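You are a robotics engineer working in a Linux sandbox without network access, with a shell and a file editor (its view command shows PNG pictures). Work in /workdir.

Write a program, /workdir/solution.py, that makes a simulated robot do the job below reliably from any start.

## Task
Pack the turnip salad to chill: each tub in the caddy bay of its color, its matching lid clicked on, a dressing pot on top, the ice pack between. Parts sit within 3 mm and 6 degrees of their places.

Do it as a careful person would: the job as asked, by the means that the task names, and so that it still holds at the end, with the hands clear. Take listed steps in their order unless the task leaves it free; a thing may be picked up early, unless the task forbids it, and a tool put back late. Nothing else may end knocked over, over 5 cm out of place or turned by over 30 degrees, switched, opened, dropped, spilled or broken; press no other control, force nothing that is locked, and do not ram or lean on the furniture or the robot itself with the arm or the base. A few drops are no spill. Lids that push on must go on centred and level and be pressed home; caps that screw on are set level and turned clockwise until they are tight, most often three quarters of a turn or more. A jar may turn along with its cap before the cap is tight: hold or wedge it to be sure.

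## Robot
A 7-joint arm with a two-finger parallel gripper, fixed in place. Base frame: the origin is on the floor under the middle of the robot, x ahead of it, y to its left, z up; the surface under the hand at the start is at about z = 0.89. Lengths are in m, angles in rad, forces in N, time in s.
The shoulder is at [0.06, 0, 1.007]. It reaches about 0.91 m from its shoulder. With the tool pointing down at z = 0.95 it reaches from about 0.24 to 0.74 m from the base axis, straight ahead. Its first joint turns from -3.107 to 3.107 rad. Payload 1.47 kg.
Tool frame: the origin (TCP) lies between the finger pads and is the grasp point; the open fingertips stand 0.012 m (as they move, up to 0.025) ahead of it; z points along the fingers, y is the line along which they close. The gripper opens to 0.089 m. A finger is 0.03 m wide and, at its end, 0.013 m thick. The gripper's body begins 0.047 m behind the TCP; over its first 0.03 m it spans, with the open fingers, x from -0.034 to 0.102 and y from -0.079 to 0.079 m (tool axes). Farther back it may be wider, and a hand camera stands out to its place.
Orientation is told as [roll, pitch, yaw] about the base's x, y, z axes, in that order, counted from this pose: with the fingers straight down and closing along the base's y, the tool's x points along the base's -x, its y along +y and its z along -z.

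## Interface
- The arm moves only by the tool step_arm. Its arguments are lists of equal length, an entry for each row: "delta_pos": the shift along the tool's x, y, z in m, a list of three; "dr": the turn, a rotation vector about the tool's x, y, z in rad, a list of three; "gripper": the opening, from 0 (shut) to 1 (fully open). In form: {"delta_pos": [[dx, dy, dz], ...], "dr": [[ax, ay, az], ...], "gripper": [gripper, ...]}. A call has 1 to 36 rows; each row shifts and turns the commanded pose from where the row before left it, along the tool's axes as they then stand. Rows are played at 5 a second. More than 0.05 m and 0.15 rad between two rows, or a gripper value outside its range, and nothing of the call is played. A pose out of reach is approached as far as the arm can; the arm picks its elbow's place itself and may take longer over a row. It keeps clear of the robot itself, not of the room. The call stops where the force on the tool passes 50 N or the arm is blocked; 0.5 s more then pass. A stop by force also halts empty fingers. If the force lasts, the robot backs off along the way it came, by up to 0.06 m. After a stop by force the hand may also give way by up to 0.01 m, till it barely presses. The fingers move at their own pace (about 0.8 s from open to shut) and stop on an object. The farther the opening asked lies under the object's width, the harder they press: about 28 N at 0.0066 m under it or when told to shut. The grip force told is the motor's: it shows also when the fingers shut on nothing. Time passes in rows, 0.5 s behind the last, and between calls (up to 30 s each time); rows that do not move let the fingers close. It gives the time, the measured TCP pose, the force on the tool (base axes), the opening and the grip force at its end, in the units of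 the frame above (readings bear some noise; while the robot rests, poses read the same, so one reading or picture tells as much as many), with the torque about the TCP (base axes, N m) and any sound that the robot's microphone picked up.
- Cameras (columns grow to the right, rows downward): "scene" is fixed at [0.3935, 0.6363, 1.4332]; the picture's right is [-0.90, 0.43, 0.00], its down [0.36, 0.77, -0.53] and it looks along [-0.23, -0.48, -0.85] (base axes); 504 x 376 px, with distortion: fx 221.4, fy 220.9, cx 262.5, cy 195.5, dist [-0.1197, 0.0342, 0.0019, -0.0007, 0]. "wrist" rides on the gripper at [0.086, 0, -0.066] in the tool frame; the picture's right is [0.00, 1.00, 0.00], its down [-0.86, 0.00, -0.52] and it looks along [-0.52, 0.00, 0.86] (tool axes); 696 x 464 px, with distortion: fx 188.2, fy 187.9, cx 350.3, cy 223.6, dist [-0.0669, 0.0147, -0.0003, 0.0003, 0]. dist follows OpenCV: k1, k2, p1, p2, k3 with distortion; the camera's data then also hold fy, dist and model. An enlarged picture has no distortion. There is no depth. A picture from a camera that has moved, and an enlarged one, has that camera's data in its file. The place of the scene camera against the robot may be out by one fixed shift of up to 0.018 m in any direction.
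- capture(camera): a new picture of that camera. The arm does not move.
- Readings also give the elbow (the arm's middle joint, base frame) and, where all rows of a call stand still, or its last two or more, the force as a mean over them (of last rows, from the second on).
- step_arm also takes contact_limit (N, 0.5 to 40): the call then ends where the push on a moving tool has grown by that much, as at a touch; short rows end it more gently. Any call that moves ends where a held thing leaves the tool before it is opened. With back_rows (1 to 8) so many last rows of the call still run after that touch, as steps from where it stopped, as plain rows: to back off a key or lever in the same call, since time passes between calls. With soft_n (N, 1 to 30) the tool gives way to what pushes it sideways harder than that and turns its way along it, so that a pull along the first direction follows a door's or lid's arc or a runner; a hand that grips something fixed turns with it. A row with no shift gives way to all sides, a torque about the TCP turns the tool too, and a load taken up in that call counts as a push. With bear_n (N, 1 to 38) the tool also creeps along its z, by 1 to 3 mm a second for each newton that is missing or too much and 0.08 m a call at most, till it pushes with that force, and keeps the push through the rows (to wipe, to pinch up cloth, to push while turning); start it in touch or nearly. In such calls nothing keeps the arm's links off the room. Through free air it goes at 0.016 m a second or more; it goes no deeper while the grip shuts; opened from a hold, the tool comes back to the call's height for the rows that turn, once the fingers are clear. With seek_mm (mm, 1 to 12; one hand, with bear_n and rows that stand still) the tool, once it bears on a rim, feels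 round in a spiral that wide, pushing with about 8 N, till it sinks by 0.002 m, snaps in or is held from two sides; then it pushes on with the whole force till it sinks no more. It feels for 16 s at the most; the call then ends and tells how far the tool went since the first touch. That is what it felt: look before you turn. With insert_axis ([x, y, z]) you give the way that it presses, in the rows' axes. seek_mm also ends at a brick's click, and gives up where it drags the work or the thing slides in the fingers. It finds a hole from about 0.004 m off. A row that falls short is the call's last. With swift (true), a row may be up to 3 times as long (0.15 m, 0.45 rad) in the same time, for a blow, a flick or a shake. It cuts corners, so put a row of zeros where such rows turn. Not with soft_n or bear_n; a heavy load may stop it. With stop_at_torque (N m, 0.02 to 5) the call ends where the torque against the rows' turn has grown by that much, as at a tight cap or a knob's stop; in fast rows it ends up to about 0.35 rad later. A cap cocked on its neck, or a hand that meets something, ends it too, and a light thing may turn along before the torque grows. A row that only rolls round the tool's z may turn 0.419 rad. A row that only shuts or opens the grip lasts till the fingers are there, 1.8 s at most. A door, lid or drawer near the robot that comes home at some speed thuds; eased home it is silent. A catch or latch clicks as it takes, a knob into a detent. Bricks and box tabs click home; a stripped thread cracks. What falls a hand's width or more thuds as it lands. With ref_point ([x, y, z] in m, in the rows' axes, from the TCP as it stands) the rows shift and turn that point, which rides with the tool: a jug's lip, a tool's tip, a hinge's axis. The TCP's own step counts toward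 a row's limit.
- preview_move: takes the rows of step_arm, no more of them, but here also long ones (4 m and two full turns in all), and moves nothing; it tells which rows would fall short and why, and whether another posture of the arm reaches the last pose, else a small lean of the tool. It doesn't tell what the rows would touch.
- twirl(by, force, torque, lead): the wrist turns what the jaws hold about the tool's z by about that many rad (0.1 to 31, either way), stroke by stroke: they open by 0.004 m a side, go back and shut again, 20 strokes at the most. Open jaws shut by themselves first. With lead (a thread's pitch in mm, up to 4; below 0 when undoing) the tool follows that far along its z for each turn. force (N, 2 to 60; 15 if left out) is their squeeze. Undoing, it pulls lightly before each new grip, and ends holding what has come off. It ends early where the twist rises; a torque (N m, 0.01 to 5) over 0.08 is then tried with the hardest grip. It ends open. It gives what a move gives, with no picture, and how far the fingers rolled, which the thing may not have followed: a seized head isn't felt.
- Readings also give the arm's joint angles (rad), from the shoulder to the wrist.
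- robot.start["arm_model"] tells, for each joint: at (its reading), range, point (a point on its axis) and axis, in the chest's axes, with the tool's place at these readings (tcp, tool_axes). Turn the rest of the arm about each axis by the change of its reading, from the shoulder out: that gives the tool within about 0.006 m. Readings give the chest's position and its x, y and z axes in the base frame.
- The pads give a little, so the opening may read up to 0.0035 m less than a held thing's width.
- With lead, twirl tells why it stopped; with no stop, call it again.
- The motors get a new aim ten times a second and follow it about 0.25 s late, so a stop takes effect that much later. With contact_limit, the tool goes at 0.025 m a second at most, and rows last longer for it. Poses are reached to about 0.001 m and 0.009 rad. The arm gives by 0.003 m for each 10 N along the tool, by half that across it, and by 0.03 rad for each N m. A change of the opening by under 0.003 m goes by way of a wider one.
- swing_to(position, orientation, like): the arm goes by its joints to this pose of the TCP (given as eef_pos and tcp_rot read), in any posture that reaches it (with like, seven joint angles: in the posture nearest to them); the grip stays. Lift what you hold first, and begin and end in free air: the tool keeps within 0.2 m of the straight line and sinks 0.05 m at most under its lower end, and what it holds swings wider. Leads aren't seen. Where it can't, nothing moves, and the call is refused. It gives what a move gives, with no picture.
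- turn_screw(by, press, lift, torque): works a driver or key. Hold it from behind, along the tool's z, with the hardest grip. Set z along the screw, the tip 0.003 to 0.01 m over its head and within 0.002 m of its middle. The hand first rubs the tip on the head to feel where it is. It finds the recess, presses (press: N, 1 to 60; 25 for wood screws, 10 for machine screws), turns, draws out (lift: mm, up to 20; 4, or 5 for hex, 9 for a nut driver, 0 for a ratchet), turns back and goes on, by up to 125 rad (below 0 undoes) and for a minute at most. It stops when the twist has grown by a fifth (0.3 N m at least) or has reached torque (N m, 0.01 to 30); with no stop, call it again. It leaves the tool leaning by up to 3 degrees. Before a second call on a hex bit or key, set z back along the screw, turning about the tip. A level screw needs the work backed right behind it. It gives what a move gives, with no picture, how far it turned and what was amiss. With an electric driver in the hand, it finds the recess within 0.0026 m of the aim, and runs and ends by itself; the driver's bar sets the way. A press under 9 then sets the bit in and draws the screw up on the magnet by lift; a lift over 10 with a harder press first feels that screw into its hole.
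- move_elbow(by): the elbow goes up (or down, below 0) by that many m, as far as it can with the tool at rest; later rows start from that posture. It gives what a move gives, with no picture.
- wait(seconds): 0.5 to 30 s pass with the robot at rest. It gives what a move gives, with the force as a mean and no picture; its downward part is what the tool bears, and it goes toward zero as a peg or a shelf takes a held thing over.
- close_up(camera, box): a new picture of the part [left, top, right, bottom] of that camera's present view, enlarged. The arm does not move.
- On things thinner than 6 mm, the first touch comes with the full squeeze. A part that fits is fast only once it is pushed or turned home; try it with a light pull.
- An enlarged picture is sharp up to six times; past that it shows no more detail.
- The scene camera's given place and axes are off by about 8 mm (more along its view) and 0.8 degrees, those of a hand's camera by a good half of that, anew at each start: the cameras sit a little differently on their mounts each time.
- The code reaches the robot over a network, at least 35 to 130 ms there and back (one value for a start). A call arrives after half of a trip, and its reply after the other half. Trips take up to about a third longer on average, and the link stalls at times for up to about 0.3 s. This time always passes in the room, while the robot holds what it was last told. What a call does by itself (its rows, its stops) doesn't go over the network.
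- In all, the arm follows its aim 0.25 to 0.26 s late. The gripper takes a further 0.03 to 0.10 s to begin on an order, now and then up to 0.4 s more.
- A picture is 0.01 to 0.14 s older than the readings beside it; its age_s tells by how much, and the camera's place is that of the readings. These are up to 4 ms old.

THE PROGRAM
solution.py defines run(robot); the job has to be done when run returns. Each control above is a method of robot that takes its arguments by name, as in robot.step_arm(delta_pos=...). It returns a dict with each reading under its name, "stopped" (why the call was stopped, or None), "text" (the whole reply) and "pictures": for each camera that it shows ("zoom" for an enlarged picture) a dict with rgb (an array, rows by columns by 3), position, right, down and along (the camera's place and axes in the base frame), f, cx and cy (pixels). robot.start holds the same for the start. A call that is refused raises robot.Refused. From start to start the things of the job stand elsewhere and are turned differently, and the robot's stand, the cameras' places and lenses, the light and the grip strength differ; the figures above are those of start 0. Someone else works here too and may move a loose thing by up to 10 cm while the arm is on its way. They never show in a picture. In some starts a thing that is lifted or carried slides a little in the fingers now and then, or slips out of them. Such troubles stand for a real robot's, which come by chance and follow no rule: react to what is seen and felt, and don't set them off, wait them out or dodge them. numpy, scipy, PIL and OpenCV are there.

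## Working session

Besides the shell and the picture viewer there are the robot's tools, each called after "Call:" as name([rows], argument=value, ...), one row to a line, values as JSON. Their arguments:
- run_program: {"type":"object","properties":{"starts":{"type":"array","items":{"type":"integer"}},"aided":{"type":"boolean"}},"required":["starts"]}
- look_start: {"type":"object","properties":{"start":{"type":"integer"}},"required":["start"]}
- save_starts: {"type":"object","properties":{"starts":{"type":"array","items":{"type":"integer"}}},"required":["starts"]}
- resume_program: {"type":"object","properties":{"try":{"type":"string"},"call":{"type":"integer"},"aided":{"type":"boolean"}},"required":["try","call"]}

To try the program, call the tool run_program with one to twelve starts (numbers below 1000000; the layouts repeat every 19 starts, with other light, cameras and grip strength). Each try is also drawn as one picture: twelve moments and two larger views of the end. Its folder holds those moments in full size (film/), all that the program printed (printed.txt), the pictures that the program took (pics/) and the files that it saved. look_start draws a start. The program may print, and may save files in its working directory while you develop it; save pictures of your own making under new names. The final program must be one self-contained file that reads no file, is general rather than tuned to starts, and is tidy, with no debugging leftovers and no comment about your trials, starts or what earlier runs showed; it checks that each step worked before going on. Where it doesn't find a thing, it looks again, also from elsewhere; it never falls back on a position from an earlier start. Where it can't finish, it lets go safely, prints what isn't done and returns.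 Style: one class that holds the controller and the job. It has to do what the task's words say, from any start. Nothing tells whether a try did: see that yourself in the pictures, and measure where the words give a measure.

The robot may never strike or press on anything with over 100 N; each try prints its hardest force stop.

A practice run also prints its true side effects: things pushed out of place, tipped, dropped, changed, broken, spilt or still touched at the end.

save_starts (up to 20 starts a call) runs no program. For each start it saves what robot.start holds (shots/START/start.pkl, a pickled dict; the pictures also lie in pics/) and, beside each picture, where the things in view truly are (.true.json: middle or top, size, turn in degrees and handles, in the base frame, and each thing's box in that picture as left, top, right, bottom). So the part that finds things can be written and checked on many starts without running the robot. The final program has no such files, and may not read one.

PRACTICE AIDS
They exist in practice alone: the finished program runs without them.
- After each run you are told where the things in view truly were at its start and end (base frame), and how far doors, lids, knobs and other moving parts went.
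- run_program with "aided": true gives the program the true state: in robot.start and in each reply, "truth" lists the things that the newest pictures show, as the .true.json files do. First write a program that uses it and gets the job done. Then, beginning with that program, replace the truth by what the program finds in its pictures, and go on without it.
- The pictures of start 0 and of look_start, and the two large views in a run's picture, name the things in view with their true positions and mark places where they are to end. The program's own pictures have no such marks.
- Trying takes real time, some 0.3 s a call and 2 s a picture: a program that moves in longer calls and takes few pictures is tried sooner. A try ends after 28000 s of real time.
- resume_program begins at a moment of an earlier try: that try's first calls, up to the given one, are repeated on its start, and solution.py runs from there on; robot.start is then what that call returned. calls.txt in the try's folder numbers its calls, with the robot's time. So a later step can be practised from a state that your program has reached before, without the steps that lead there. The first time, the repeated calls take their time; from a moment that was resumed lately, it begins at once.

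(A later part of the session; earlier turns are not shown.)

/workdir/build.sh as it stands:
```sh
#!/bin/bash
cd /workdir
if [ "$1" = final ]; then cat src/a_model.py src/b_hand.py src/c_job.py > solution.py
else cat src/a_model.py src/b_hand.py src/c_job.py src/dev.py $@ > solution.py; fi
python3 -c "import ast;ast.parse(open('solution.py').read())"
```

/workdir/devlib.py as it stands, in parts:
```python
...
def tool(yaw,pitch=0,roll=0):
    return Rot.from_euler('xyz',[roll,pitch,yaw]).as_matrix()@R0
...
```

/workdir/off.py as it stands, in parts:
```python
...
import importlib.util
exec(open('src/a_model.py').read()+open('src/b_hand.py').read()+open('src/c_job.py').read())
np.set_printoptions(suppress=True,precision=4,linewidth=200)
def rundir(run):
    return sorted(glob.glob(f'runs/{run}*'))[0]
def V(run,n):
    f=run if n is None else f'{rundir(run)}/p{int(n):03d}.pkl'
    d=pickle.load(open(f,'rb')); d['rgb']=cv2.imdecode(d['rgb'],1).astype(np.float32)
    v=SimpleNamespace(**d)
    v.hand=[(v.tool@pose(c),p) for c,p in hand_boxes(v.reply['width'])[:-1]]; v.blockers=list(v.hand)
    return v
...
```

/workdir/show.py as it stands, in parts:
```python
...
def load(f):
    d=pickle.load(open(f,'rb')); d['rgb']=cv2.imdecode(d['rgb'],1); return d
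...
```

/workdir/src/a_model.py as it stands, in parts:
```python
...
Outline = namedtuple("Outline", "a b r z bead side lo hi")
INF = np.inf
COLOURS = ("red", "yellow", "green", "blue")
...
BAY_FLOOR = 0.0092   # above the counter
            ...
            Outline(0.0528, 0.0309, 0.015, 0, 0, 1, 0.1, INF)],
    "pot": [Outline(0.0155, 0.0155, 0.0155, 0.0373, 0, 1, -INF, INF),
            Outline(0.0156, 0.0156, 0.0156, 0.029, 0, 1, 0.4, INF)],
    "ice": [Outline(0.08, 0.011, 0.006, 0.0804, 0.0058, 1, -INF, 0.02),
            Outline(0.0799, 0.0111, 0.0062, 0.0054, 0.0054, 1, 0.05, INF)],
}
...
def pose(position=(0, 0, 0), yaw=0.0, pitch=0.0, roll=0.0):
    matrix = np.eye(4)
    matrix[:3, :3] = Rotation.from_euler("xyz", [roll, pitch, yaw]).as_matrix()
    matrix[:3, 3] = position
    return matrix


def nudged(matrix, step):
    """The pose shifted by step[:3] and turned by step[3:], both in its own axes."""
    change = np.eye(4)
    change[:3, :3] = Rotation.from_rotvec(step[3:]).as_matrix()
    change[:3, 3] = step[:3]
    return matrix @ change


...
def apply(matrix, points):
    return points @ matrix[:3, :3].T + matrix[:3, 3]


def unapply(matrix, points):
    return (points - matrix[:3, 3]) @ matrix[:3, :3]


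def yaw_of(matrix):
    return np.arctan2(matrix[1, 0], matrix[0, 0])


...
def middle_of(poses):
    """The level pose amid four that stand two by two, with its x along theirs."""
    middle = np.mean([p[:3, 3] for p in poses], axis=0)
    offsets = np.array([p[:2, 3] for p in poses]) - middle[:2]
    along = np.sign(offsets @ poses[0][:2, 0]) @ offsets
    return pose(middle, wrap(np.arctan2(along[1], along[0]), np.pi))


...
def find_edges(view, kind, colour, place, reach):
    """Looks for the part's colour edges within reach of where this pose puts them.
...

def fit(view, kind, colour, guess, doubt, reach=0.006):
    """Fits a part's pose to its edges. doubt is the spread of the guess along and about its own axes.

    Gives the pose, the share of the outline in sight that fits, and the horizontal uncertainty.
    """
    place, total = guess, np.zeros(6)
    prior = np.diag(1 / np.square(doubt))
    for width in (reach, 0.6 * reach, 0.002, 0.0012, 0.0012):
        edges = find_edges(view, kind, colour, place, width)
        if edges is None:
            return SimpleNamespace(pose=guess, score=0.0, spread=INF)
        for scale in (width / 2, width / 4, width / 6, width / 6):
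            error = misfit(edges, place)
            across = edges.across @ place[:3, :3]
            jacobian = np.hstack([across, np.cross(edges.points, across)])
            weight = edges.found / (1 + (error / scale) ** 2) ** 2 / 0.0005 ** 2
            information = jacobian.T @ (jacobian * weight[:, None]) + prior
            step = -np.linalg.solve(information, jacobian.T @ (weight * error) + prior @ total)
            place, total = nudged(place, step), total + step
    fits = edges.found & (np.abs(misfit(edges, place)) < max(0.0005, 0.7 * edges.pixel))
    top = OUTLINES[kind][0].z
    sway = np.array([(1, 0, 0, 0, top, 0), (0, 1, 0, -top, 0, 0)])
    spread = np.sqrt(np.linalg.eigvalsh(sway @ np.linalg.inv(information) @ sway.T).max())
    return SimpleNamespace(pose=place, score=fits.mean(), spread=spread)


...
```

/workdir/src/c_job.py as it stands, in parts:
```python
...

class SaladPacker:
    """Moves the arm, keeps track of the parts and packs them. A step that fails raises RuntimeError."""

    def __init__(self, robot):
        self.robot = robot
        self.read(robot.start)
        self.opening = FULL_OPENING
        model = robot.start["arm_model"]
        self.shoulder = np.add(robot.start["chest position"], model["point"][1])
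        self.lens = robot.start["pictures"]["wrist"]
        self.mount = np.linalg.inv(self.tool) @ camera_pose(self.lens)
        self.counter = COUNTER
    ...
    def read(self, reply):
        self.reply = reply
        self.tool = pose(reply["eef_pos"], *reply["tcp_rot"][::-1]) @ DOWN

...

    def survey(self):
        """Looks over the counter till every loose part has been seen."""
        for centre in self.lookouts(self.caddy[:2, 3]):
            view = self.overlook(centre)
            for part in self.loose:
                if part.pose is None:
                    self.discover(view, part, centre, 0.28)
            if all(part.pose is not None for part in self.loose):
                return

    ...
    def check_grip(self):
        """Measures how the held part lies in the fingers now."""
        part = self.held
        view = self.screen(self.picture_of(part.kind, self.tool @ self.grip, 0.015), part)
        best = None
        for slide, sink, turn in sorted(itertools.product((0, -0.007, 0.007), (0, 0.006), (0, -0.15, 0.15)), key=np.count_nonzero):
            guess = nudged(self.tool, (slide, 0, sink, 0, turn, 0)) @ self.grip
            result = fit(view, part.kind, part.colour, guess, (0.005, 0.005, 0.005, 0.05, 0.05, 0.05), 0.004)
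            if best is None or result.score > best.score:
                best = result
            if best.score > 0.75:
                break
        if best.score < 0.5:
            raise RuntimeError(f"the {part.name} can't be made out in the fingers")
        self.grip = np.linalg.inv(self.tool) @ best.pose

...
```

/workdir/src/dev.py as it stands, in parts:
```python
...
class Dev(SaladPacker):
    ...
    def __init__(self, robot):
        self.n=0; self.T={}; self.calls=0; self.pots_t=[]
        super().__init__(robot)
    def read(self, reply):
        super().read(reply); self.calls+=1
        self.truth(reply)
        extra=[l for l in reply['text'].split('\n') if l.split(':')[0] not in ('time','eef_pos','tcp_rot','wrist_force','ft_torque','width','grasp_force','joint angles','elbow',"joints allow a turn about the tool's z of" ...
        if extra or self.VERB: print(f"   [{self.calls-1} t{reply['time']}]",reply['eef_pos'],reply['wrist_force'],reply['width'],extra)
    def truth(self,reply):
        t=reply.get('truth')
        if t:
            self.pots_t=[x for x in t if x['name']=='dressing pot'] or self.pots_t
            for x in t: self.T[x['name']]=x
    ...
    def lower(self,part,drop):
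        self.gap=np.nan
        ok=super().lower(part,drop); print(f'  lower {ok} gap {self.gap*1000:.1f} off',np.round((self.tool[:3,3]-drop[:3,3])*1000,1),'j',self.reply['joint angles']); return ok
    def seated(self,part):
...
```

View /workdir/v/a.png

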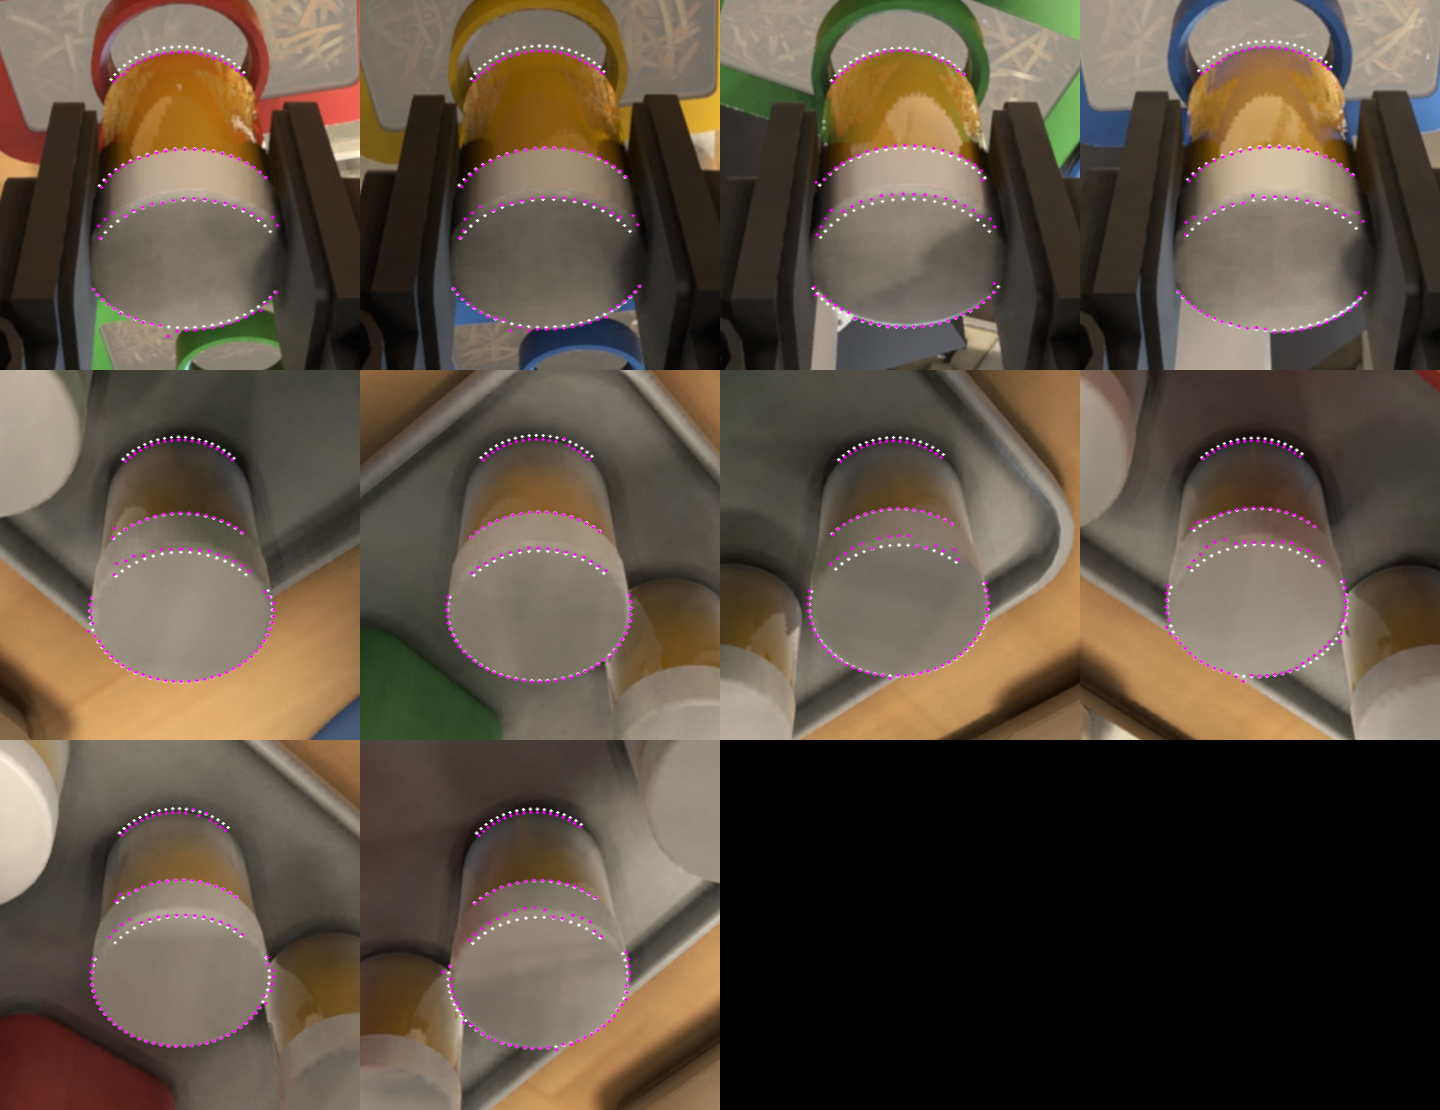

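```bash
cd /workdir; python3 - <<'E'
s=open('src/a_model.py').read()
s=s.replace("""    "pot": [Outline(0.0155, 0.0155, 0.0155, 0.0373, 0, 1, -INF, INF),
            Outline(0.0156, 0.0156, 0.0156, 0.029, 0, 1, 0.4, INF)],""","""    "pot": [Outline(0.0155, 0.0155, 0.0155, 0.0373, 0, 1, -INF, 0.15),
            Outline(0.0156, 0.0156, 0.0156, 0.029, 0, 1, 0.4, INF),
            Outline(0.0152, 0.0152, 0.0152, 0.0022, 0, 1, 0.4, INF)],""")
s=s.replace("0.0804, 0.0058, 1, -INF, 0.02)","0.0804, 0.0058, 1, -INF, 0.15)").replace("0.0054, 0.0054, 1, 0.05, INF)","0.0054, 0.0054, 1, 0.1, INF)")
s=s.replace('''def fit(view, kind, colour, guess, doubt, reach=0.006):
    """Fits a part's pose to its edges. doubt is the spread of the guess along and about its own axes.

    Gives the pose, the share of the outline in sight that fits, and the horizontal uncertainty.
    """
    place, total = guess, np.zeros(6)
    prior = np.diag(1 / np.square(doubt))
''','''def fit(view, kind, colour, guess, doubt, reach=0.006, frame=None):
    """Fits a part's pose to its edges, from a guess whose spread is doubt along and about the frame's axes.

    Gives the pose, the share of the outline in sight that fits, and the horizontal uncertainty.
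    """
    place, total = guess, np.zeros(6)
    within = np.eye(4) if frame is None else np.linalg.inv(frame) @ guess
    axes = within[:3, :3]
    motion = np.block([[axes, np.cross(within[:3, 3], axes.T).T], [np.zeros((3, 3)), axes]])
    prior = motion.T @ np.diag(1 / np.square(doubt)) @ motion
''')
open('src/a_model.py','w').write(s)
E
cat > t3.py <<'E'
from off import *
import glob,sys
def terr(v,kind,colour,P):
    h={'tub':0.026,'lid':0.0103,'pot':0.019,'ice':0.043}[kind]; c=apply(P,np.array([0,0,h]))
    t=min(v.pots_t,key=lambda x:np.linalg.norm(c-x['centre'])) if kind=='pot' else v.T[{'tub':colour+' salad tub','lid':colour+' tub lid','ice':'ice pack'}[kind]]
    return ((c-t['centre'])@v.tool[:3,:3]*1000).round(1),t.get('tilt')
prev=None
for f in sorted(glob.glob(rundir(sys.argv[1])+'/p*.pkl')):
    v=V(f,None)
    if 'check_grip' not in v.why: continue
    k,c,_,_=v.parts[v.held]
    if v.held!=prev: g0=v.grip
    prev=v.held
    out=[]
    for doubt in ((.003,.0005,.003,.01,.03,.01),(.003,.0005,.003,.01,.1,.01)):
        r=fit(v,k,c,v.tool@g0,doubt,.004,v.tool)
        g=np.linalg.inv(v.tool)@r.pose; d=g@np.linalg.inv(g0)
        out.append(f"sc {r.score:.2f} sp {r.spread*1000:.2f} d {(d[:3,3]*1000).round(1)} {np.degrees(Rotation.from_matrix(d[:3,:3]).as_rotvec()).round(1)} err {terr(v,k,c,r.pose)[0]}")
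    print(f[-8:-4],v.held[:9],' | '.join(out),terr(v,k,c,r.pose)[1])
E
python3 t3.py 012
```

```text
p012 red tub sc 0.82 sp 0.18 d [-0.2  0.2 -1.1] [ 0.1 -0.  -0.2] err [-0.2  0.6 -0.3] | sc 0.82 sp 0.18 d [-0.2  0.2 -1.1] [ 0.1 -0.  -0.2] err [-0.2  0.6 -0.3] 0
p014 red tub sc 0.85 sp 0.20 d [-0.2  0.2 -1. ] [ 0.1 -0.1 -0.2] err [-0.   0.2  0.2] | sc 0.85 sp 0.20 d [-0.2  0.2 -1. ] [ 0.1 -0.1 -0.2] err [-0.   0.2  0.2] 0
p019 yellow tu sc 0.64 sp 0.29 d [-0.4  0.1 -1. ] [ 0.1 -0.3  0.2] err [-1.   0.7  0.2] | sc 0.64 sp 0.29 d [-0.5  0.1 -1. ] [ 0.1 -0.3  0.2] err [-1.   0.7  0.2] 0
p024 green tub sc 0.80 sp 0.21 d [-0.   0.  -0.9] [-0.1  0.  -0.1] err [-0.5 -0.3  0.1] | sc 0.80 sp 0.22 d [-0.   0.  -0.9] [-0.1  0.  -0.1] err [-0.5 -0.3  0.1] 0
p029 blue tub sc 0.82 sp 0.22 d [-0.4  0.  -1.2] [-0.1  0.1 -0. ] err [-0.4 -0.5 -0.6] | sc 0.82 sp 0.22 d [-0.4  0.  -1.2] [-0.1  0.1 -0. ] err [-0.4 -0.5 -0.6] 0
p034 red lid sc 0.96 sp 0.15 d [-0.5  0.2 -0.9] [-0.   0.   0.1] err [0.4 0.1 0.5] | sc 0.96 sp 0.15 d [-0.5  0.2 -0.9] [-0.   0.   0.1] err [0.4 0.1 0.5] 0
p039 yellow li sc 0.96 sp 0.16 d [ 0.3  0.2 -1.1] [-0.1 -0.1  0.2] err [0.3 0.  0.3] | sc 0.96 sp 0.16 d [ 0.3  0.2 -1.1] [-0.1 -0.1  0.2] err [0.3 0.  0.3] 0
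p044 green lid sc 0.88 sp 0.17 d [ 0.2  0.2 -1. ] [-0.   0.  -0.1] err [0.  0.6 0. ] | sc 0.88 sp 0.17 d [ 0.2  0.2 -1. ] [-0.   0.  -0.1] err [0.  0.6 0. ] 0
p053 blue lid sc 0.93 sp 0.15 d [ 0.2  0.3 -1. ] [-0.1  0.1  0.2] err [-0.   0.  -0.1] | sc 0.93 sp 0.15 d [ 0.2  0.3 -1. ] [-0.1  0.1  0.2] err [-0.   0.  -0.1] 0
p058 pot for t sc 0.98 sp 0.38 d [-0.1  0.2 -1.2] [-0.  -0.3  0. ] err [-0.2  0.3  0.5] | sc 1.00 sp 0.38 d [-0.1  0.2 -1.1] [-0.  -0.3  0. ] err [-0.2  0.3  0.6] 0
p063 pot for t sc 0.99 sp 0.37 d [ 0.1  0.2 -1.2] [-0.  -0.6 -0. ] err [-0.5  0.3 -0. ] | sc 0.99 sp 0.36 d [ 0.1  0.2 -1.2] [-0.  -0.6 -0. ] err [-0.5  0.3 -0. ] 0
p068 pot for t sc 1.00 sp 0.34 d [ 0.6  0.2 -1. ] [-0.1 -0.6  0. ] err [-0.5  0.  -0.1] | sc 1.00 sp 0.34 d [ 0.6  0.2 -1.1] [-0.1 -0.7  0. ] err [-0.5  0.  -0.1] 0
p070 pot for t sc 0.97 sp 0.37 d [ 0.2  0.1 -0.7] [ 0.2 -0.9 -0. ] err [-0.9 -0.  -0.2] | sc 0.97 sp 0.37 d [ 0.3  0.1 -0.7] [ 0.1 -1.  -0. ] err [-0.9 -0.  -0.2] 5
p072 pot for t sc 0.95 sp 0.38 d [ 0.6  0.2 -1.1] [-0.  -0.6 -0. ] err [-0.1  0.   0.4] | sc 0.95 sp 0.38 d [ 0.6  0.2 -1.1] [-0.  -0.7 -0. ] err [-0.1  0.   0.4] 2
p075 pot for t sc 0.97 sp 0.38 d [ 0.5  0.2 -1. ] [-0.  -0.6 -0. ] err [-0.3  0.7 -0.6] | sc 0.97 sp 0.38 d [ 0.5  0.2 -1. ] [-0.  -0.7 -0. ] err [-0.3  0.7 -0.6] 2
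p077 pot for t sc 0.95 sp 0.38 d [ 0.5  0.2 -1. ] [-0.1 -0.7 -0. ] err [-0.6 -0.2 -0.2] | sc 0.95 sp 0.38 d [ 0.6  0.2 -1. ] [-0.  -0.8  0. ] err [-0.6 -0.3 -0.2] 2
p079 pot for t sc 0.97 sp 0.35 d [ 0.6  0.2 -1.1] [-0.1 -0.6 -0. ] err [-0.6  0.9 -0.4] | sc 0.97 sp 0.35 d [ 0.6  0.2 -1.1] [-0.1 -0.6 -0. ] err [-0.6  0.9 -0.4] 2
p082 pot for t sc 0.95 sp 0.38 d [ 0.6  0.2 -1.1] [-0.1 -0.8 -0. ] err [-0.2  0.7 -0.3] | sc 0.97 sp 0.37 d [ 0.6  0.2 -1.1] [-0.1 -0.9 -0. ] err [-0.2  0.6 -0.3] 2
p084 pot for t sc 0.95 sp 0.36 d [ 0.6  0.2 -1.1] [-0.1 -0.8 -0. ] err [-0.   0.4 -0. ] | sc 0.97 sp 0.36 d [ 0.6  0.2 -1.1] [-0.1 -0.8 -0. ] err [-0.   0.4 -0. ] 1
p086 pot for t sc 0.97 sp 0.39 d [ 0.5  0.2 -1. ] [-0.1 -0.8 -0. ] err [-0.4 -0.  -0.2] | sc 0.98 sp 0.39 d [ 0.5  0.2 -1. ] [-0.1 -0.9 -0. ] err [-0.4 -0.  -0.3] 2
p091 pot for t sc 1.00 sp 0.36 d [-0.2  0.2 -1.1] [-0.1 -0.3 -0. ] err [ 0.1  0.4 -0.6] | sc 1.00 sp 0.36 d [-0.2  0.2 -1.1] [-0.1 -0.4 -0. ] err [ 0.1  0.4 -0.6] 0
p099 ice pack sc 0.72 sp 0.27 d [ 0.9  0.2 -1.7] [-0.   0.3  0. ] err [-0.1 -0.2 -0.5] | sc 0.72 sp 0.28 d [ 0.9  0.2 -1.9] [-0.   0.4  0. ] err [ 0.1 -0.2 -0.7] 0
p100 ice pack sc 0.75 sp 0.27 d [ 0.9  0.1 -2.2] [-0.   0.6  0. ] err [ 0.2 -0.2 -1.6] | sc 0.73 sp 0.28 d [ 1.   0.1 -2.6] [-0.   0.8  0. ] err [ 0.5 -0.2 -2. ] 2
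p101 ice pack sc 0.71 sp 0.27 d [ 0.9  0.2 -2.2] [-0.   0.6 -0. ] err [ 0.4 -0.1 -0.9] | sc 0.71 sp 0.28 d [ 1.   0.2 -2.5] [-0.   0.8 -0. ] err [ 0.7 -0.1 -1.2] 1
```

```bash
cd /workdir; cat > t4.py <<'E'
from off import *
import glob,sys
def calib(run,bias=True,sig=.0005,use=(1,2,3,4,5)):
    vs=[V(f,None) for f in sorted(glob.glob(rundir(run)+'/p00*.pkl'))]; vs=[v for v in vs if 'calibrate' in v.why]
    mount=vs[0].mount; sights=[]; bays=[(c,vs[0].parts[c+' bay'][2]) for c in COLOURS]
    for j,view in enumerate(vs):
        if j+1 not in use: continue
        for index,(c,P) in enumerate(bays):
            r=fit(view,'bay',c,P,(0.01, 0.01, 0.005, 0.02, 0.02, 0.1), 0.012)
            if r.score>.6:
                e=find_edges(view,'bay',c,r.pose,.001)
                sights.append((index, view.tool, e.points[e.found], unapply(view.camera, e.met[e.found]), e.across[e.found] @ view.camera[:3, :3]))
    def places(x): return [pose((P[0,3]+x[7+4*i],P[1,3]+x[8+4*i],.89+BAY_FLOOR+x[6]),yaw_of(P)+x[9+4*i]) for i,(c,P) in enumerate(bays)]
    def errors(x):
        m,ps=nudged(mount,x[:6]),places(x)
        rows=[(np.sum((unapply(tool@m,apply(ps[i],p))-met)*a,axis=1)+x[10+4*i])/.0003 for i,tool,p,met,a in sights]
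        return np.concatenate(rows+[x[:7]/(.005,.005,.005,.01,.01,.01,sig),x[10::4]/(.001 if bias else 1e-6)])
    s=least_squares(errors,np.zeros(23),loss='soft_l1',x_scale=.001)
    print(run,len(sights),(s.x[:7]*1000).round(2),(s.x[10::4]*1000).round(2),round(np.median(np.abs(s.fun))*.3,3))
    return nudged(mount,s.x[:6]),mount
if __name__=='__main__':
  for kw in (dict(bias=False),dict(bias=True),dict(bias=True,sig=1e-5)):
    print(kw)
    for run in ('008','009','010','011','012'): m,m0=calib(run,**kw)
  ref=pickle.load(open('v/ba3.pkl','rb'))[0]; d=np.linalg.inv(m0)@ref; print('ref',d[:3,3]*1000,Rotation.from_matrix(d[:3,:3]).as_rotvec()*1000)
E
python3 t4.py
```

```text
{'bias': False}
008 20 [-5.38  1.16 -0.81 -0.52 -0.55 -0.25 -0.98] [-0. -0. -0.  0.] 0.077
009 20 [-5.34  1.05 -0.78 -0.97 -0.73 -0.27 -1.1 ] [-0. -0. -0.  0.] 0.083
010 20 [-5.36  1.02 -0.39 -0.35 -0.82 -0.32 -1.43] [-0. -0. -0.  0.] 0.107
011 20 [-5.35  1.52 -1.19  0.53 -0.63 -0.26 -0.53] [-0.  0. -0.  0.] 0.092
012 20 [-5.23  1.26 -0.78  0.04 -1.25  1.43 -0.99] [-0. -0. -0.  0.] 0.103
{'bias': True}
008 20 [-5.42  1.15 -0.83 -0.56 -0.27 -0.19  0.11] [-0.19 -0.18 -0.24 -0.13] 0.067
009 20 [-5.37  1.02 -0.81 -1.14 -0.52 -0.19  0.01] [-0.19 -0.18 -0.23 -0.15] 0.078
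010 20 [-5.33  0.97 -0.41 -0.6  -0.87 -0.29 -0.37] [-0.17 -0.17 -0.22 -0.14] 0.101
011 20 [-5.34  1.52 -1.19  0.57 -0.63 -0.19  0.33] [-0.14 -0.13 -0.22 -0.11] 0.091
012 20 [-5.24  1.29 -0.75  0.23 -1.12  1.55  0.15] [-0.19 -0.17 -0.28 -0.15] 0.093
{'bias': True, 'sig': 1e-05}
008 20 [-5.42  1.15 -0.82 -0.51 -0.28 -0.18  0.  ] [-0.17 -0.17 -0.23 -0.11] 0.066
009 20 [-5.37  1.02 -0.8  -1.13 -0.52 -0.19  0.  ] [-0.19 -0.18 -0.23 -0.15] 0.078
010 20 [-5.32  0.94 -0.45 -0.78 -0.87 -0.3  -0.  ] [-0.22 -0.23 -0.27 -0.2 ] 0.105
011 20 [-5.35  1.55 -1.15  0.74 -0.64 -0.17  0.  ] [-0.09 -0.08 -0.17 -0.06] 0.09
012 20 [-5.24  1.3  -0.74  0.3  -1.13  1.55  0.  ] [-0.17 -0.15 -0.26 -0.13] 0.093
ref [-5.1263  0.9084 -0.9072] [-0.9792 -3.5125  0.5225]
```

```bash
cd /workdir; python3 - <<'E'
s=open('src/c_job.py').read()
old=s[s.index("        def places(x):"):s.index("    def survey(self):")]
new='''        def places(x):
            """x holds the mount's error (6), the counter's (1), and x, y, yaw and edge bias for each bay."""
            return [pose((*bay.pose[:2, 3] + row[:2], self.counter + BAY_FLOOR + x[6]), yaw_of(bay.pose) + row[2])
                    for bay, row in zip(bays, x[7:].reshape(4, 4))]

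        def errors(x):
            mount, poses = nudged(self.mount, x[:6]), places(x)
            rows = [np.sum((unapply(tool @ mount, apply(poses[i], points)) - met) * across, axis=1) + x[10 + 4 * i]
                    for i, tool, points, met, across in sights]
            return np.append(np.concatenate(rows) / 0.0003, x[:7] / (0.005, 0.005, 0.005, 0.01, 0.01, 0.01, 0.0003))

        solution = least_squares(errors, np.zeros(23), loss="soft_l1", x_scale=0.001)
        self.calib = (solution.x, np.median(np.abs(solution.fun)) * 0.3, len(sights))
        if np.median(np.abs(solution.fun)) > 1.2:
            raise RuntimeError("the views of the bays do not agree")
        for bay, place in zip(bays, places(solution.x)):
            bay.pose = place
        self.mount = nudged(self.mount, solution.x[:6])
        self.counter += solution.x[6]
        self.caddy = middle_of([bay.pose for bay in bays])

'''
s=s.replace(old,new)
s=s.replace("result = fit(view, part.kind, part.colour, guess, (0.005, 0.005, 0.005, 0.05, 0.05, 0.05), 0.004)","result = fit(view, part.kind, part.colour, guess, PINCHED, 0.004, self.tool)")
s=s.replace("\n\n\nclass SaladPacker","\nPINCHED = (0.003, 0.0005, 0.003, 0.02, 0.05, 0.02)   # doubt about a part between the pads\n\n\nclass SaladPacker")
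open('src/c_job.py','w').write(s)
s=open('src/dev.py').read()
s=s.replace("""'j',self.reply['joint angles']); return ok""","""'F',self.reply['wrist_force'],self.reply['ft_torque'],'j3',self.reply['joint angles'][2],'elb',self.elb); return ok""")
s=s.replace("self.n=0; self.T={};","self.elb=9; self.n=0; self.T={};")
s=s.replace("self.truth(reply)\n","self.truth(reply); self.elb=min(self.elb,reply['elbow'][2])\n")
open('src/dev.py','w').write(s)
E
./build.sh
```

```text
(no output)
```

Call:
run_program(starts=[1,7,10,12], aided=true)

```text
start 1: the program ran to its end; ended at 73 s after 48 calls; force stops 0; side effects: none; picture: runs/013_start1/film.png
truly, at the start (base frame, m): stoneware caddy middle [0.43, 0.346, 0.905], turned -41.0 degrees; red salad tub middle [0.216, 0.518, 0.92], turned -43.0 degrees; dressing pot middle [0.252, 0.436, 0.913], turned 63.0 degrees; yellow salad tub middle [0.188, 0.676, 0.92], turned -44.0 degrees; dressing pot middle [0.302, 0.464, 0.913], turned -45.0 degrees; green salad tub middle [0.281, 0.583, 0.92], turned -45.0 degrees; dressing pot middle [0.335, 0.497, 0.913], turned -45.0 degrees; blue salad tub middle [0.123, 0.611, 0.92], turned -46.0 degrees; dressing pot middle [0.368, 0.531, 0.913], turned -45.0 degrees; ice pack middle [0.566, 0.242, 0.937], turned 45.0 degrees; red tub lid middle [0.762, 0.094, 0.904], turned 129.0 degrees; yellow tub lid middle [0.698, 0.043, 0.904], turned -45.0 degrees; green tub lid middle [0.603, 0.139, 0.904], turned -44.0 degrees; blue tub lid middle [0.669, 0.205, 0.904], turned -43.0 degrees; tub tray middle [0.225, 0.574, 0.896], turned -45.0 degrees; processor speed dial middle [0.204, 0.804, 0.948], turned to 0.0 degrees (shut 0.0, open 100.0)
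truly, at the end (base frame, m): stoneware caddy middle [0.43, 0.346, 0.905], turned -41.0 degrees; red salad tub middle [0.427, 0.426, 0.925], turned -41.0 degrees; dressing pot middle [0.252, 0.436, 0.913], turned 63.0 degrees; yellow salad tub middle [0.188, 0.676, 0.92], turned -44.0 degrees; dressing pot middle [0.302, 0.464, 0.913], turned -45.0 degrees; green salad tub middle [0.281, 0.583, 0.92], turned -45.0 degrees; dressing pot middle [0.335, 0.497, 0.913], turned -45.0 degrees; blue salad tub middle [0.123, 0.611, 0.92], turned -46.0 degrees; dressing pot middle [0.368, 0.531, 0.913], turned -45.0 degrees; ice pack middle [0.566, 0.242, 0.937], turned 45.0 degrees; red tub lid middle [0.762, 0.094, 0.904], turned 129.0 degrees; yellow tub lid middle [0.698, 0.043, 0.904], turned -45.0 degrees; green tub lid middle [0.603, 0.139, 0.904], turned -44.0 degrees; blue tub lid middle [0.669, 0.205, 0.904], turned -43.0 degrees; tub tray middle [0.225, 0.574, 0.896], turned -45.0 degrees; processor speed dial middle [0.204, 0.804, 0.948], turned to 0.0 degrees (shut 0.0, open 100.0)
truly, parts that move: processor speed dial turns from 0 (shut) to 100 (open) degrees: 0 at the start, 0 to 0 on the way, 0 at the end
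 [10.1  3.7  0.2] yaw -0.1 truetilt 0
  calib [ -2.33   5.89   1.83 -10.56  -4.59  -3.81  -0.33] (np.float64(0.054341216577195615), 14)
  p6 discover green lid [0.605 0.136 0.89 ] err [ 2.3 -2.5 -4. ] yaw -0.4 truetilt 0
  p6 discover pot for the red lid [0.367 0.534 0.89 ] err [-0.5  2.9 -4.3] yaw 0.0 truetilt 0
  p6 discover pot for the yellow lid [0.302 0.465 0.894] err [ 0.   0.6 -0.3] yaw 0.0 truetilt 0
  p6 discover pot for the green lid [0.253 0.437 0.894] err [ 1.   0.7 -0.3] yaw 0.0 truetilt 0
  p6 discover pot for the blue lid [0.335 0.498 0.894] err [ 0.2  0.9 -0.3] yaw 0.0 truetilt 0
  p6 discover ice pack [0.566 0.243 0.894] err [ 0.1  0.7 -0.3] yaw -0.4 truetilt 0
  p7 discover red tub [0.214 0.518 0.896] err [-1.1  0.6  2.1] yaw -0.4 truetilt 0
  p7 discover yellow tub [0.189 0.677 0.894] err [ 0.7  1.1 -0.3] yaw -0.2 truetilt 0
  p7 discover green tub [0.281 0.584 0.894] err [ 0.5  0.8 -0.3] yaw -0.1 truetilt 0
  p7 discover blue tub [0.123 0.611 0.894] err [-0.2  0.4 -0.3] yaw -0.1 truetilt 0
  p8 discover red lid [0.762 0.095 0.894] err [ 0.4  0.6 -0. ] yaw -0.3 truetilt 0
  p8 discover yellow lid [0.699 0.042 0.89 ] err [ 0.6 -0.9 -4. ] yaw -0.8 truetilt 0
  p8 discover blue lid [0.67  0.206 0.892] err [ 1.4  0.8 -2. ] yaw -0.3 truetilt 0
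  p9 update red tub True sc 1.00 sp 0.09 z 0.8937 tilt 0.0 err [-0.3  0.4 -0.3] yaw -0.1 truetilt 0
  p10 update red tub True sc 0.90 sp 0.13 z 0.8937 tilt 0.0 err [-0.4  0.3 -0.3] yaw -0.2 truetilt 0
  p11 update red bay True sc 1.00 sp 0.14 z 0.8989 tilt 0.0 err [-0.3 -0.  -0.1] yaw 0.3 truetilt 0
  p12 grip red tub d [ 0.1 -0.3  0.3] [0.  0.2 0.3] pitch 0.0 err [-0.2 -0.8 -0.6] yaw 0.1 truetilt 0
  lower True gap -0.3 off [ 0.3  0.6 -0.3] F [0.7, -1.2, 0.8] [0.04, 0.0, -0.01] j3 -0.85 elb 1.2546
  p13 update red tub True sc 1.00 sp 0.09 z 0.8989 tilt 0.0 err [ 0.1  0.3 -0.1] yaw 0.1 truetilt 0
  seated True [ 0.1 -0.9  0. ] t 64.0 cpu 10
packed the red tub
  p14 update yellow tub True sc 1.00 sp 0.09 z 0.8937 tilt 0.0 err [ 0.1 -0.2 -0.3] yaw -0.1 truetilt 0
found no clear way in reach
  p15 update yellow tub True sc 1.00 sp 0.09 z 0.8937 tilt 0.0 err [ 0.2 -0.1 -0.3] yaw -0.1 truetilt 0
found no clear way in reach
  p16 update yellow tub True sc 1.00 sp 0.09 z 0.8937 tilt 0.0 err [ 0.5  0.1 -0.3] yaw -0.1 truetilt 0
found no clear way in reach
  p17 update yellow tub True sc 1.00 sp 0.09 z 0.8937 tilt 0.0 err [ 0.2  0.1 -0.3] yaw -0.1 truetilt 0
found no clear way in reach
gave up on the yellow tub

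start 7: the program ran to its end; ended at 117 s after 77 calls; force stops 0; side effects: none; picture: runs/013_start7/film.png
truly, at the start (base frame, m): stoneware caddy middle [0.503, 0.288, 0.905], turned -43.0 degrees; red salad tub middle [0.286, 0.448, 0.92], turned -43.0 degrees; dressing pot middle [0.339, 0.36, 0.913], turned -45.0 degrees; yellow salad tub middle [0.259, 0.605, 0.92], turned -44.0 degrees; dressing pot middle [0.372, 0.394, 0.913], turned -45.0 degrees; green salad tub middle [0.351, 0.513, 0.92], turned -45.0 degrees; dressing pot middle [0.406, 0.427, 0.913], turned -45.0 degrees; blue salad tub middle [0.194, 0.54, 0.92], turned -46.0 degrees; dressing pot middle [0.439, 0.46, 0.913], turned -45.0 degrees; ice pack middle [0.654, 0.148, 0.937], turned 46.0 degrees; red tub lid middle [0.854, 0.018, 0.904], turned -45.0 degrees; yellow tub lid middle [0.789, -0.049, 0.904], turned -44.0 degrees; green tub lid middle [0.692, 0.045, 0.904], turned -43.0 degrees; blue tub lid middle [0.758, 0.112, 0.904], turned -42.0 degrees; tub tray middle [0.296, 0.503, 0.896], turned -45.0 degrees
truly, at the end (base frame, m): stoneware caddy middle [0.503, 0.288, 0.905], turned -43.0 degrees; red salad tub middle [0.503, 0.368, 0.925], turned -43.0 degrees; dressing pot middle [0.339, 0.36, 0.913], turned -45.0 degrees; yellow salad tub middle [0.259, 0.605, 0.92], turned -44.0 degrees; dressing pot middle [0.372, 0.394, 0.913], turned -45.0 degrees; green salad tub middle [0.351, 0.513, 0.92], turned -45.0 degrees; dressing pot middle [0.406, 0.427, 0.913], turned -45.0 degrees; blue salad tub middle [0.194, 0.54, 0.92], turned -46.0 degrees; dressing pot middle [0.439, 0.46, 0.913], turned -45.0 degrees; ice pack middle [0.654, 0.148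, 0.937], turned 46.0 degrees; red tub lid middle [0.854, 0.018, 0.904], turned -45.0 degrees; tub tray middle [0.296, 0.503, 0.896], turned -45.0 degrees; salad bowl lid middle [0.547, 0.616, 0.9], turned 155.0 degrees; black spatula middle [0.763, 0.541, 0.896], turned -129.0 degrees; measuring teaspoon middle [0.806, 0.455, 0.897], turned -120.0 degrees; sponge middle [0.799, 0.247, 0.906]
truly, parts that move: processor speed dial turns from 0 (shut) to 100 (open) degrees: 0 at the start, 0 to 0 on the way, 0 at the end
aw -0.3 truetilt 0
  p19 discover yellow tub [0.259 0.606 0.894] err [-0.3  1.5 -0.3] yaw -0.0 truetilt 0
  p19 discover green tub [0.351 0.514 0.894] err [ 0.5  0.5 -0.3] yaw -0.1 truetilt 0
  p19 discover blue tub [0.195 0.539 0.898] err [ 0.7 -0.3  3.6] yaw 0.3 truetilt 0
  p20 discover red lid [0.854 0.018 0.894] err [-0.1  0.2 -0. ] yaw -0.5 truetilt 0
  p20 discover yellow lid [ 0.789 -0.051  0.89 ] err [ 0.3 -1.9 -4. ] yaw -0.6 truetilt 0
  p20 discover green lid [0.692 0.046 0.894] err [-0.   0.6 -0. ] yaw -0.3 truetilt 0
  p20 discover blue lid [0.758 0.113 0.894] err [-0.2  0.5 -0. ] yaw -0.5 truetilt 0
  p21 update red tub True sc 1.00 sp 0.09 z 0.8937 tilt 0.0 err [ 0.4 -0.4 -0.3] yaw -0.0 truetilt 0
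  p22 update red tub True sc 1.00 sp 0.11 z 0.8937 tilt 0.0 err [ 0.2 -0.5 -0.3] yaw -0.2 truetilt 0
  p23 update red bay True sc 0.98 sp 0.13 z 0.8989 tilt 0.0 err [-0.  -0.  -0.1] yaw 0.1 truetilt 0
  p24 grip red tub d [-0.1 -0.2 -0.1] [ 0.1  0.2 -0.1] pitch -0.0 err [ 0.4 -0.4 -0.6] yaw 0.3 truetilt 0
  lower True gap -0.1 off [-0.   0.6 -0.1] F [0.2, 0.9, -0.1] [-0.03, 0.01, 0.03] j3 -1.984 elb 1.2148
  p25 update red tub True sc 1.00 sp 0.09 z 0.8989 tilt 0.0 err [-0.5  0.2 -0.1] yaw 0.1 truetilt 0
  seated True [ 0.6 -0.4  0. ] t 111.8 cpu 18
packed the red tub
   [73 t113.7] [0.4749, 0.4045, 1.0389] [-0.2, 0.1, -0.4] 0.0724 ['out of reach, approached as far as the arm can: row 4 (row 4: joint 1 at its end (1 is at the shoulder); short by 0.04 m and 0.0 rad)']
the arm stopped on its way: out of reach
   [74 t114.6] [0.4731, 0.4061, 1.039] [0.9, -0.7, 0.4] 0.0724 ['out of reach, approached as far as the arm can: row 1 (row 1: joint 1 at its end (1 is at the shoulder); short by 0.041 m and 0.0 rad)']
the arm stopped on its way: out of reach
   [75 t115.6] [0.4716, 0.4073, 1.0389] [0.3, 0.0, 0.6] 0.0724 ['out of reach, approached as far as the arm can: row 1 (row 1: joint 1 at its end (1 is at the shoulder); short by 0.039 m and 0.0 rad)']
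the arm stopped on its way: out of reach
   [76 t116.6] [0.4701, 0.4087, 1.0387] [1.0, -0.3, -0.3] 0.0724 ['out of reach, approached as far as the arm can: row 1 (row 1: joint 1 at its end (1 is at the shoulder); short by 0.04 m and 0.0 rad)']
the arm stopped on its way: out of reach
gave up on the yellow tub
   [77 t117.3] [0.4706, 0.4076, 1.043] [0.1, -0.4, -0.7] 0.0724 ['out of reach, approached as far as the arm can: row 1 (row 1: joint 1 at its end (1 is at the shoulder); short by 0.014 m and 0.0 rad)']

start 10: the program ran to its end; ended at 99 s after 55 calls; force stops 0; side effects: none; picture: runs/013_start10/film.png
truly, at the start (base frame, m): stoneware caddy middle [0.535, 0.33, 0.905], turned -45.0 degrees; red salad tub middle [0.322, 0.483, 0.92], turned -43.0 degrees; dressing pot middle [0.361, 0.395, 0.913], turned -140.0 degrees; yellow salad tub middle [0.294, 0.641, 0.92], turned -44.0 degrees; dressing pot middle [0.407, 0.429, 0.913], turned -45.0 degrees; green salad tub middle [0.387, 0.548, 0.92], turned -45.0 degrees; dressing pot middle [0.441, 0.462, 0.913], turned -45.0 degrees; blue salad tub middle [0.229, 0.576, 0.92], turned -46.0 degrees; dressing pot middle [0.474, 0.496, 0.913], turned -45.0 degrees; ice pack middle [0.674, 0.205, 0.937], turned 45.0 degrees; red tub lid middle [0.872, 0.071, 0.904], turned -46.0 degrees; yellow tub lid middle [0.805, 0.005, 0.904], turned -45.0 degrees; green tub lid middle [0.71, 0.102, 0.904], turned -44.0 degrees; blue tub lid middle [0.777, 0.168, 0.904], turned -43.0 degrees
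truly, at the end (base frame, m): stoneware caddy middle [0.535, 0.33, 0.905], turned -45.0 degrees; red salad tub middle [0.322, 0.483, 0.92], turned -43.0 degrees; dressing pot middle [0.361, 0.395, 0.913], turned -140.0 degrees; yellow salad tub middle [0.294, 0.641, 0.92], turned -44.0 degrees; dressing pot middle [0.407, 0.429, 0.913], turned -45.0 degrees; green salad tub middle [0.387, 0.548, 0.92], turned -45.0 degrees; dressing pot middle [0.441, 0.462, 0.913], turned -45.0 degrees; blue salad tub middle [0.229, 0.576, 0.92], turned -46.0 degrees; dressing pot middle [0.474, 0.496, 0.913], turned -45.0 degrees; ice pack middle [0.674, 0.205, 0.937], turned 45.0 degrees; tub tray middle [0.331, 0.539, 0.896], turned -45.0 degrees; salad bowl lid middle [0.582, 0.651, 0.9], turned 155.0 degrees; processor speed dial middle [0.31, 0.769, 0.948], turned to 0.0 degrees (shut 0.0, open 100.0); processor spindle middle [0.391, 0.85, 1.089], turned to 0.0 degrees (shut 0.0, open 360.0); safety pin middle [0.331, 0.854, 1.042], slid to -0.0 (shut 0.0, open 0.005); food processor base middle [0.39, 0.849, 0.966], turned -45.0 degrees
truly, parts that move: processor speed dial turns from 0 (shut) to 100 (open) degrees: 0 at the start, 0 to 0 on the way, 0 at the end; processor spindle turns from 0 (shut) to 360 (open) degrees: 0 at the start, 0 to 0 on the way, 0 at the end; safety pin slides from 0 (shut) to 5 (open) mm: -0 at the start, -0 to -0 on the way, -0 at the end
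.7  0.5  0. ] yaw 0.0 truetilt 0
  p6 discover pot for the yellow lid [0.473 0.496 0.894] err [-0.5 -0.3  0. ] yaw 0.0 truetilt 0
  p6 discover pot for the green lid [0.407 0.429 0.894] err [0.1 0.1 0. ] yaw 0.0 truetilt 0
  p6 discover pot for the blue lid [0.361 0.395 0.894] err [-0.1  0.3  0. ] yaw 0.0 truetilt 0
  p6 discover ice pack [0.675 0.206 0.891] err [ 2.4 -0.1 -2.8] yaw -0.6 truetilt 0
  p7 discover yellow tub [0.294 0.641 0.894] err [-0.2  0.2  0. ] yaw 0.2 truetilt 0
  p7 discover green tub [0.387 0.548 0.894] err [-0.   0.1  0. ] yaw -0.1 truetilt 0
  p7 discover blue tub [0.228 0.575 0.894] err [-0.8 -0.6  0. ] yaw 0.2 truetilt 0
  p8 discover red lid [0.872 0.072 0.894] err [0.3 1.1 0.3] yaw -0.3 truetilt 0
  p8 discover green lid [0.71  0.102 0.894] err [ 0.3 -0.1  0.3] yaw -0.4 truetilt 0
  p8 discover blue lid [0.777 0.168 0.894] err [0.1 0.  0.3] yaw -0.3 truetilt 0
  p21 update red tub True sc 0.98 sp 0.09 z 0.8940 tilt 0.0 err [-0.8 -0.4  0. ] yaw 0.1 truetilt 0
   [45 t90.8] [0.363, 0.4503, 1.0209] [0.5, 0.3, -0.1] 0.072 ['out of reach, approached as far as the arm can: row 2 (row 2: joint 1 at its end (1 is at the shoulder); short by 0.029 m and 0.0 rad)']
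the arm stopped on its way: out of reach
  p22 update red tub True sc 0.93 sp 0.08 z 0.8940 tilt 0.0 err [-0.5  0.1  0. ] yaw -0.0 truetilt 0
   [48 t93.2] [0.3599, 0.4486, 1.0184] [-0.2, 0.6, -0.3] 0.072 ['out of reach, approached as far as the arm can: row 2 (row 2: joint 1 at its end (1 is at the shoulder); short by 0.028 m and 0.0 rad)']
the arm stopped on its way: out of reach
  p23 update red tub True sc 0.93 sp 0.09 z 0.8940 tilt 0.0 err [-0.5 -0.   0. ] yaw 0.0 truetilt 0
   [51 t95.4] [0.3577, 0.4513, 1.0191] [-0.1, 0.2, 1.1] 0.072 ['out of reach, approached as far as the arm can: row 2 (row 2: joint 1 at its end (1 is at the shoulder); short by 0.027 m and 0.017 rad)']
the arm stopped on its way: out of reach
  p24 update red tub True sc 0.95 sp 0.09 z 0.8940 tilt 0.0 err [-0.6 -0.   0. ] yaw 0.1 truetilt 0
   [54 t97.7] [0.3585, 0.4506, 1.0153] [0.0, -0.7, 1.0] 0.072 ['out of reach, approached as far as the arm can: row 2 (row 2: joint 1 at its end (1 is at the shoulder); short by 0.026 m and 0.017 rad)']
the arm stopped on its way: out of reach
gave up on the red tub
   [55 t98.6] [0.3609, 0.4483, 1.0408] [-0.6, 0.5, 0.1] 0.072 ['out of reach, approached as far as the arm can: row 2 (row 2: joint 1 at its end (1 is at the shoulder); short by 0.007 m and 0.017 rad)']

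start 12: the program ran to its end; ended at 485 s after 331 calls; force stops 0; side effects: none; picture: runs/013_start12/film.png
truly, at the start (base frame, m): stoneware caddy middle [0.412, 0.243, 0.905], turned -44.0 degrees; red salad tub middle [0.138, 0.417, 0.92], turned 139.0 degrees; dressing pot middle [0.197, 0.337, 0.913], turned -46.0 degrees; yellow salad tub middle [0.12, 0.583, 0.92], turned -45.0 degrees; dressing pot middle [0.231, 0.37, 0.913], turned -46.0 degrees; green salad tub middle [0.211, 0.49, 0.92], turned -46.0 degrees; dressing pot middle [0.264, 0.403, 0.913], turned -46.0 degrees; blue salad tub middle [0.054, 0.519, 0.92], turned -47.0 degrees; dressing pot middle [0.298, 0.436, 0.913], turned -46.0 degrees; ice pack middle [0.538, 0.133, 0.937], turned 46.0 degrees; red tub lid middle [0.755, 0.007, 0.904], turned 148.0 degrees; yellow tub lid middle [0.675, -0.062, 0.904], turned -44.0 degrees; green tub lid middle [0.577, 0.031, 0.904], turned -43.0 degrees; blue tub lid middle [0.642, 0.099, 0.904], turned -42.0 degrees; tub tray middle [0.155, 0.481, 0.896], turned -46.0 degrees; processor spindle middle [0.25, 0.779, 1.089], turned to 0.0 degrees (shut 0.0, open 360.0)
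truly, at the end (base frame, m): stoneware caddy middle [0.412, 0.243, 0.905], turned -44.0 degrees; red salad tub middle [0.414, 0.323, 0.925], turned 136.0 degrees; dressing pot middle [0.334, 0.24, 0.973], turned -75.0 degrees; yellow salad tub middle [0.493, 0.247, 0.925], turned -44.0 degrees; dressing pot middle [0.415, 0.322, 0.973], turned -76.0 degrees; green salad tub middle [0.334, 0.24, 0.925], turned -44.0 degrees; dressing pot middle [0.412, 0.163, 0.973], turned -76.0 degrees; blue salad tub middle [0.412, 0.163, 0.925], turned -45.0 degrees; dressing pot middle [0.493, 0.248, 0.973], turned -75.0 degrees; ice pack middle [0.413, 0.243, 0.942], turned 136.0 degrees; red tub lid middle [0.414, 0.323, 0.954], turned 136.0 degrees; yellow tub lid middle [0.493, 0.247, 0.954], turned -44.0 degrees; green tub lid middle [0.334, 0.24, 0.954], turned -44.0 degrees; blue tub lid middle [0.412, 0.163, 0.954], turned -45.0 degrees; sponge middle [0.693, 0.212, 0.906]; lid tray middle [0.636, 0.04, 0.896], turned -44.0 degrees
truly, parts that move: processor spindle turns from 0 (shut) to 360 (open) degrees: 0 at the start, 0 to 0 on the way, 0 at the end; processor speed dial turns from 0 (shut) to 100 (open) degrees: 0 at the start, 0 to 0 on the way, 0 at the end
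 383.3 cpu 44
packed the pot for the yellow lid
  p64 update pot for the green lid True sc 1.00 sp 0.09 z 0.8942 tilt 0.0 err [0.2 0.1 0.2] yaw 0.0 truetilt 0
  p65 update pot for the green lid True sc 0.99 sp 0.20 z 0.8942 tilt 0.0 err [-0.   0.3  0.2] yaw 0.0 truetilt 0
  p66 update green lid True sc 1.00 sp 0.07 z 0.9434 tilt 0.0 err [-0.4 -0.6 -0.3] yaw -0.1 truetilt 0
  p67 grip pot for the green lid d [-0.2  0.   0. ] [ 0.1 -0.3 -0. ] pitch 0.01 err [-0.4  0.1  0.9] yaw 0.0 truetilt 0
  lower True gap 0.5 off [0.3 0.5 0.5] F [0.8, 0.4, 0.3] [0.02, 0.03, 0.04] j3 -0.759 elb 1.1446
  p68 update pot for the green lid True sc 1.00 sp 0.09 z 0.9540 tilt 0.0 err [-0.2 -0.2  0. ] yaw 0.0 truetilt 0
  seated True [ 0.1 -0.4  0. ] t 415.4 cpu 51
packed the pot for the green lid
  p69 update pot for the blue lid True sc 1.00 sp 0.09 z 0.8942 tilt 0.0 err [ 0.4 -0.3  0.2] yaw 0.0 truetilt 0
  p70 update pot for the blue lid True sc 1.00 sp 0.20 z 0.8942 tilt 0.0 err [-0.1 -0.3  0.2] yaw 0.0 truetilt 0
  p71 update blue lid True sc 0.97 sp 0.07 z 0.9434 tilt 0.0 err [-0.4  0.5 -0.3] yaw 0.4 truetilt 0
  p72 grip pot for the blue lid d [ 0.2 -0.1 -0.3] [ 0.  -0.3  0. ] pitch 0.0 err [-0.4  0.6  0.9] yaw 0.0 truetilt 0
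  lower True gap 0.6 off [ 0.4 -0.4  0.6] F [-0.5, 0.0, 0.8] [0.0, 0.01, 0.01] j3 -0.974 elb 1.1446
  p73 update pot for the blue lid True sc 1.00 sp 0.09 z 0.9540 tilt 0.0 err [ 0.1 -0.1  0. ] yaw 0.0 truetilt 0
  seated True [-0.8  0.   0. ] t 452.3 cpu 57
packed the pot for the blue lid
  p74 update red lid True sc 0.97 sp 0.07 z 0.9434 tilt 0.0 err [-0.4 -0.3 -0.3] yaw -0.2 truetilt 0
  p75 update yellow lid True sc 0.95 sp 0.07 z 0.9434 tilt 0.0 err [-0.4 -0.5 -0.3] yaw -0.3 truetilt 0
  p76 update green lid True sc 1.00 sp 0.07 z 0.9434 tilt 0.0 err [-0.5 -0.5 -0.3] yaw -0.2 truetilt 0
  p77 update blue lid True sc 0.97 sp 0.07 z 0.9434 tilt 0.0 err [-0.3  0.4 -0.3] yaw 0.4 truetilt 0
  p78 update ice pack True sc 1.00 sp 0.24 z 0.8942 tilt 0.0 err [0.2 0.4 0.2] yaw 0.2 truetilt 0
  p79 update ice pack True sc 0.99 sp 0.20 z 0.8942 tilt 0.0 err [0.  0.2 0.2] yaw 0.2 truetilt 0
  p80 grip ice pack d [ 1.5 -0.5 -1.5] [0.1 0.9 0. ] pitch 0.0 err [-0.8  0.1  1.8] yaw 0.0 truetilt 0
  lower True gap 1.9 off [-0.3  0.2  1.9] F [-0.7, 0.3, -2.5] [-0.04, -0.05, -0.02] j3 -1.225 elb 1.1446
  p81 update ice pack True sc 1.00 sp 0.24 z 0.8994 tilt 0.0 err [ 0.  -0.1  0.4] yaw -0.2 truetilt 0
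  seated True [0.2 0.  0. ] t 483.4 cpu 60
packed the ice pack
```

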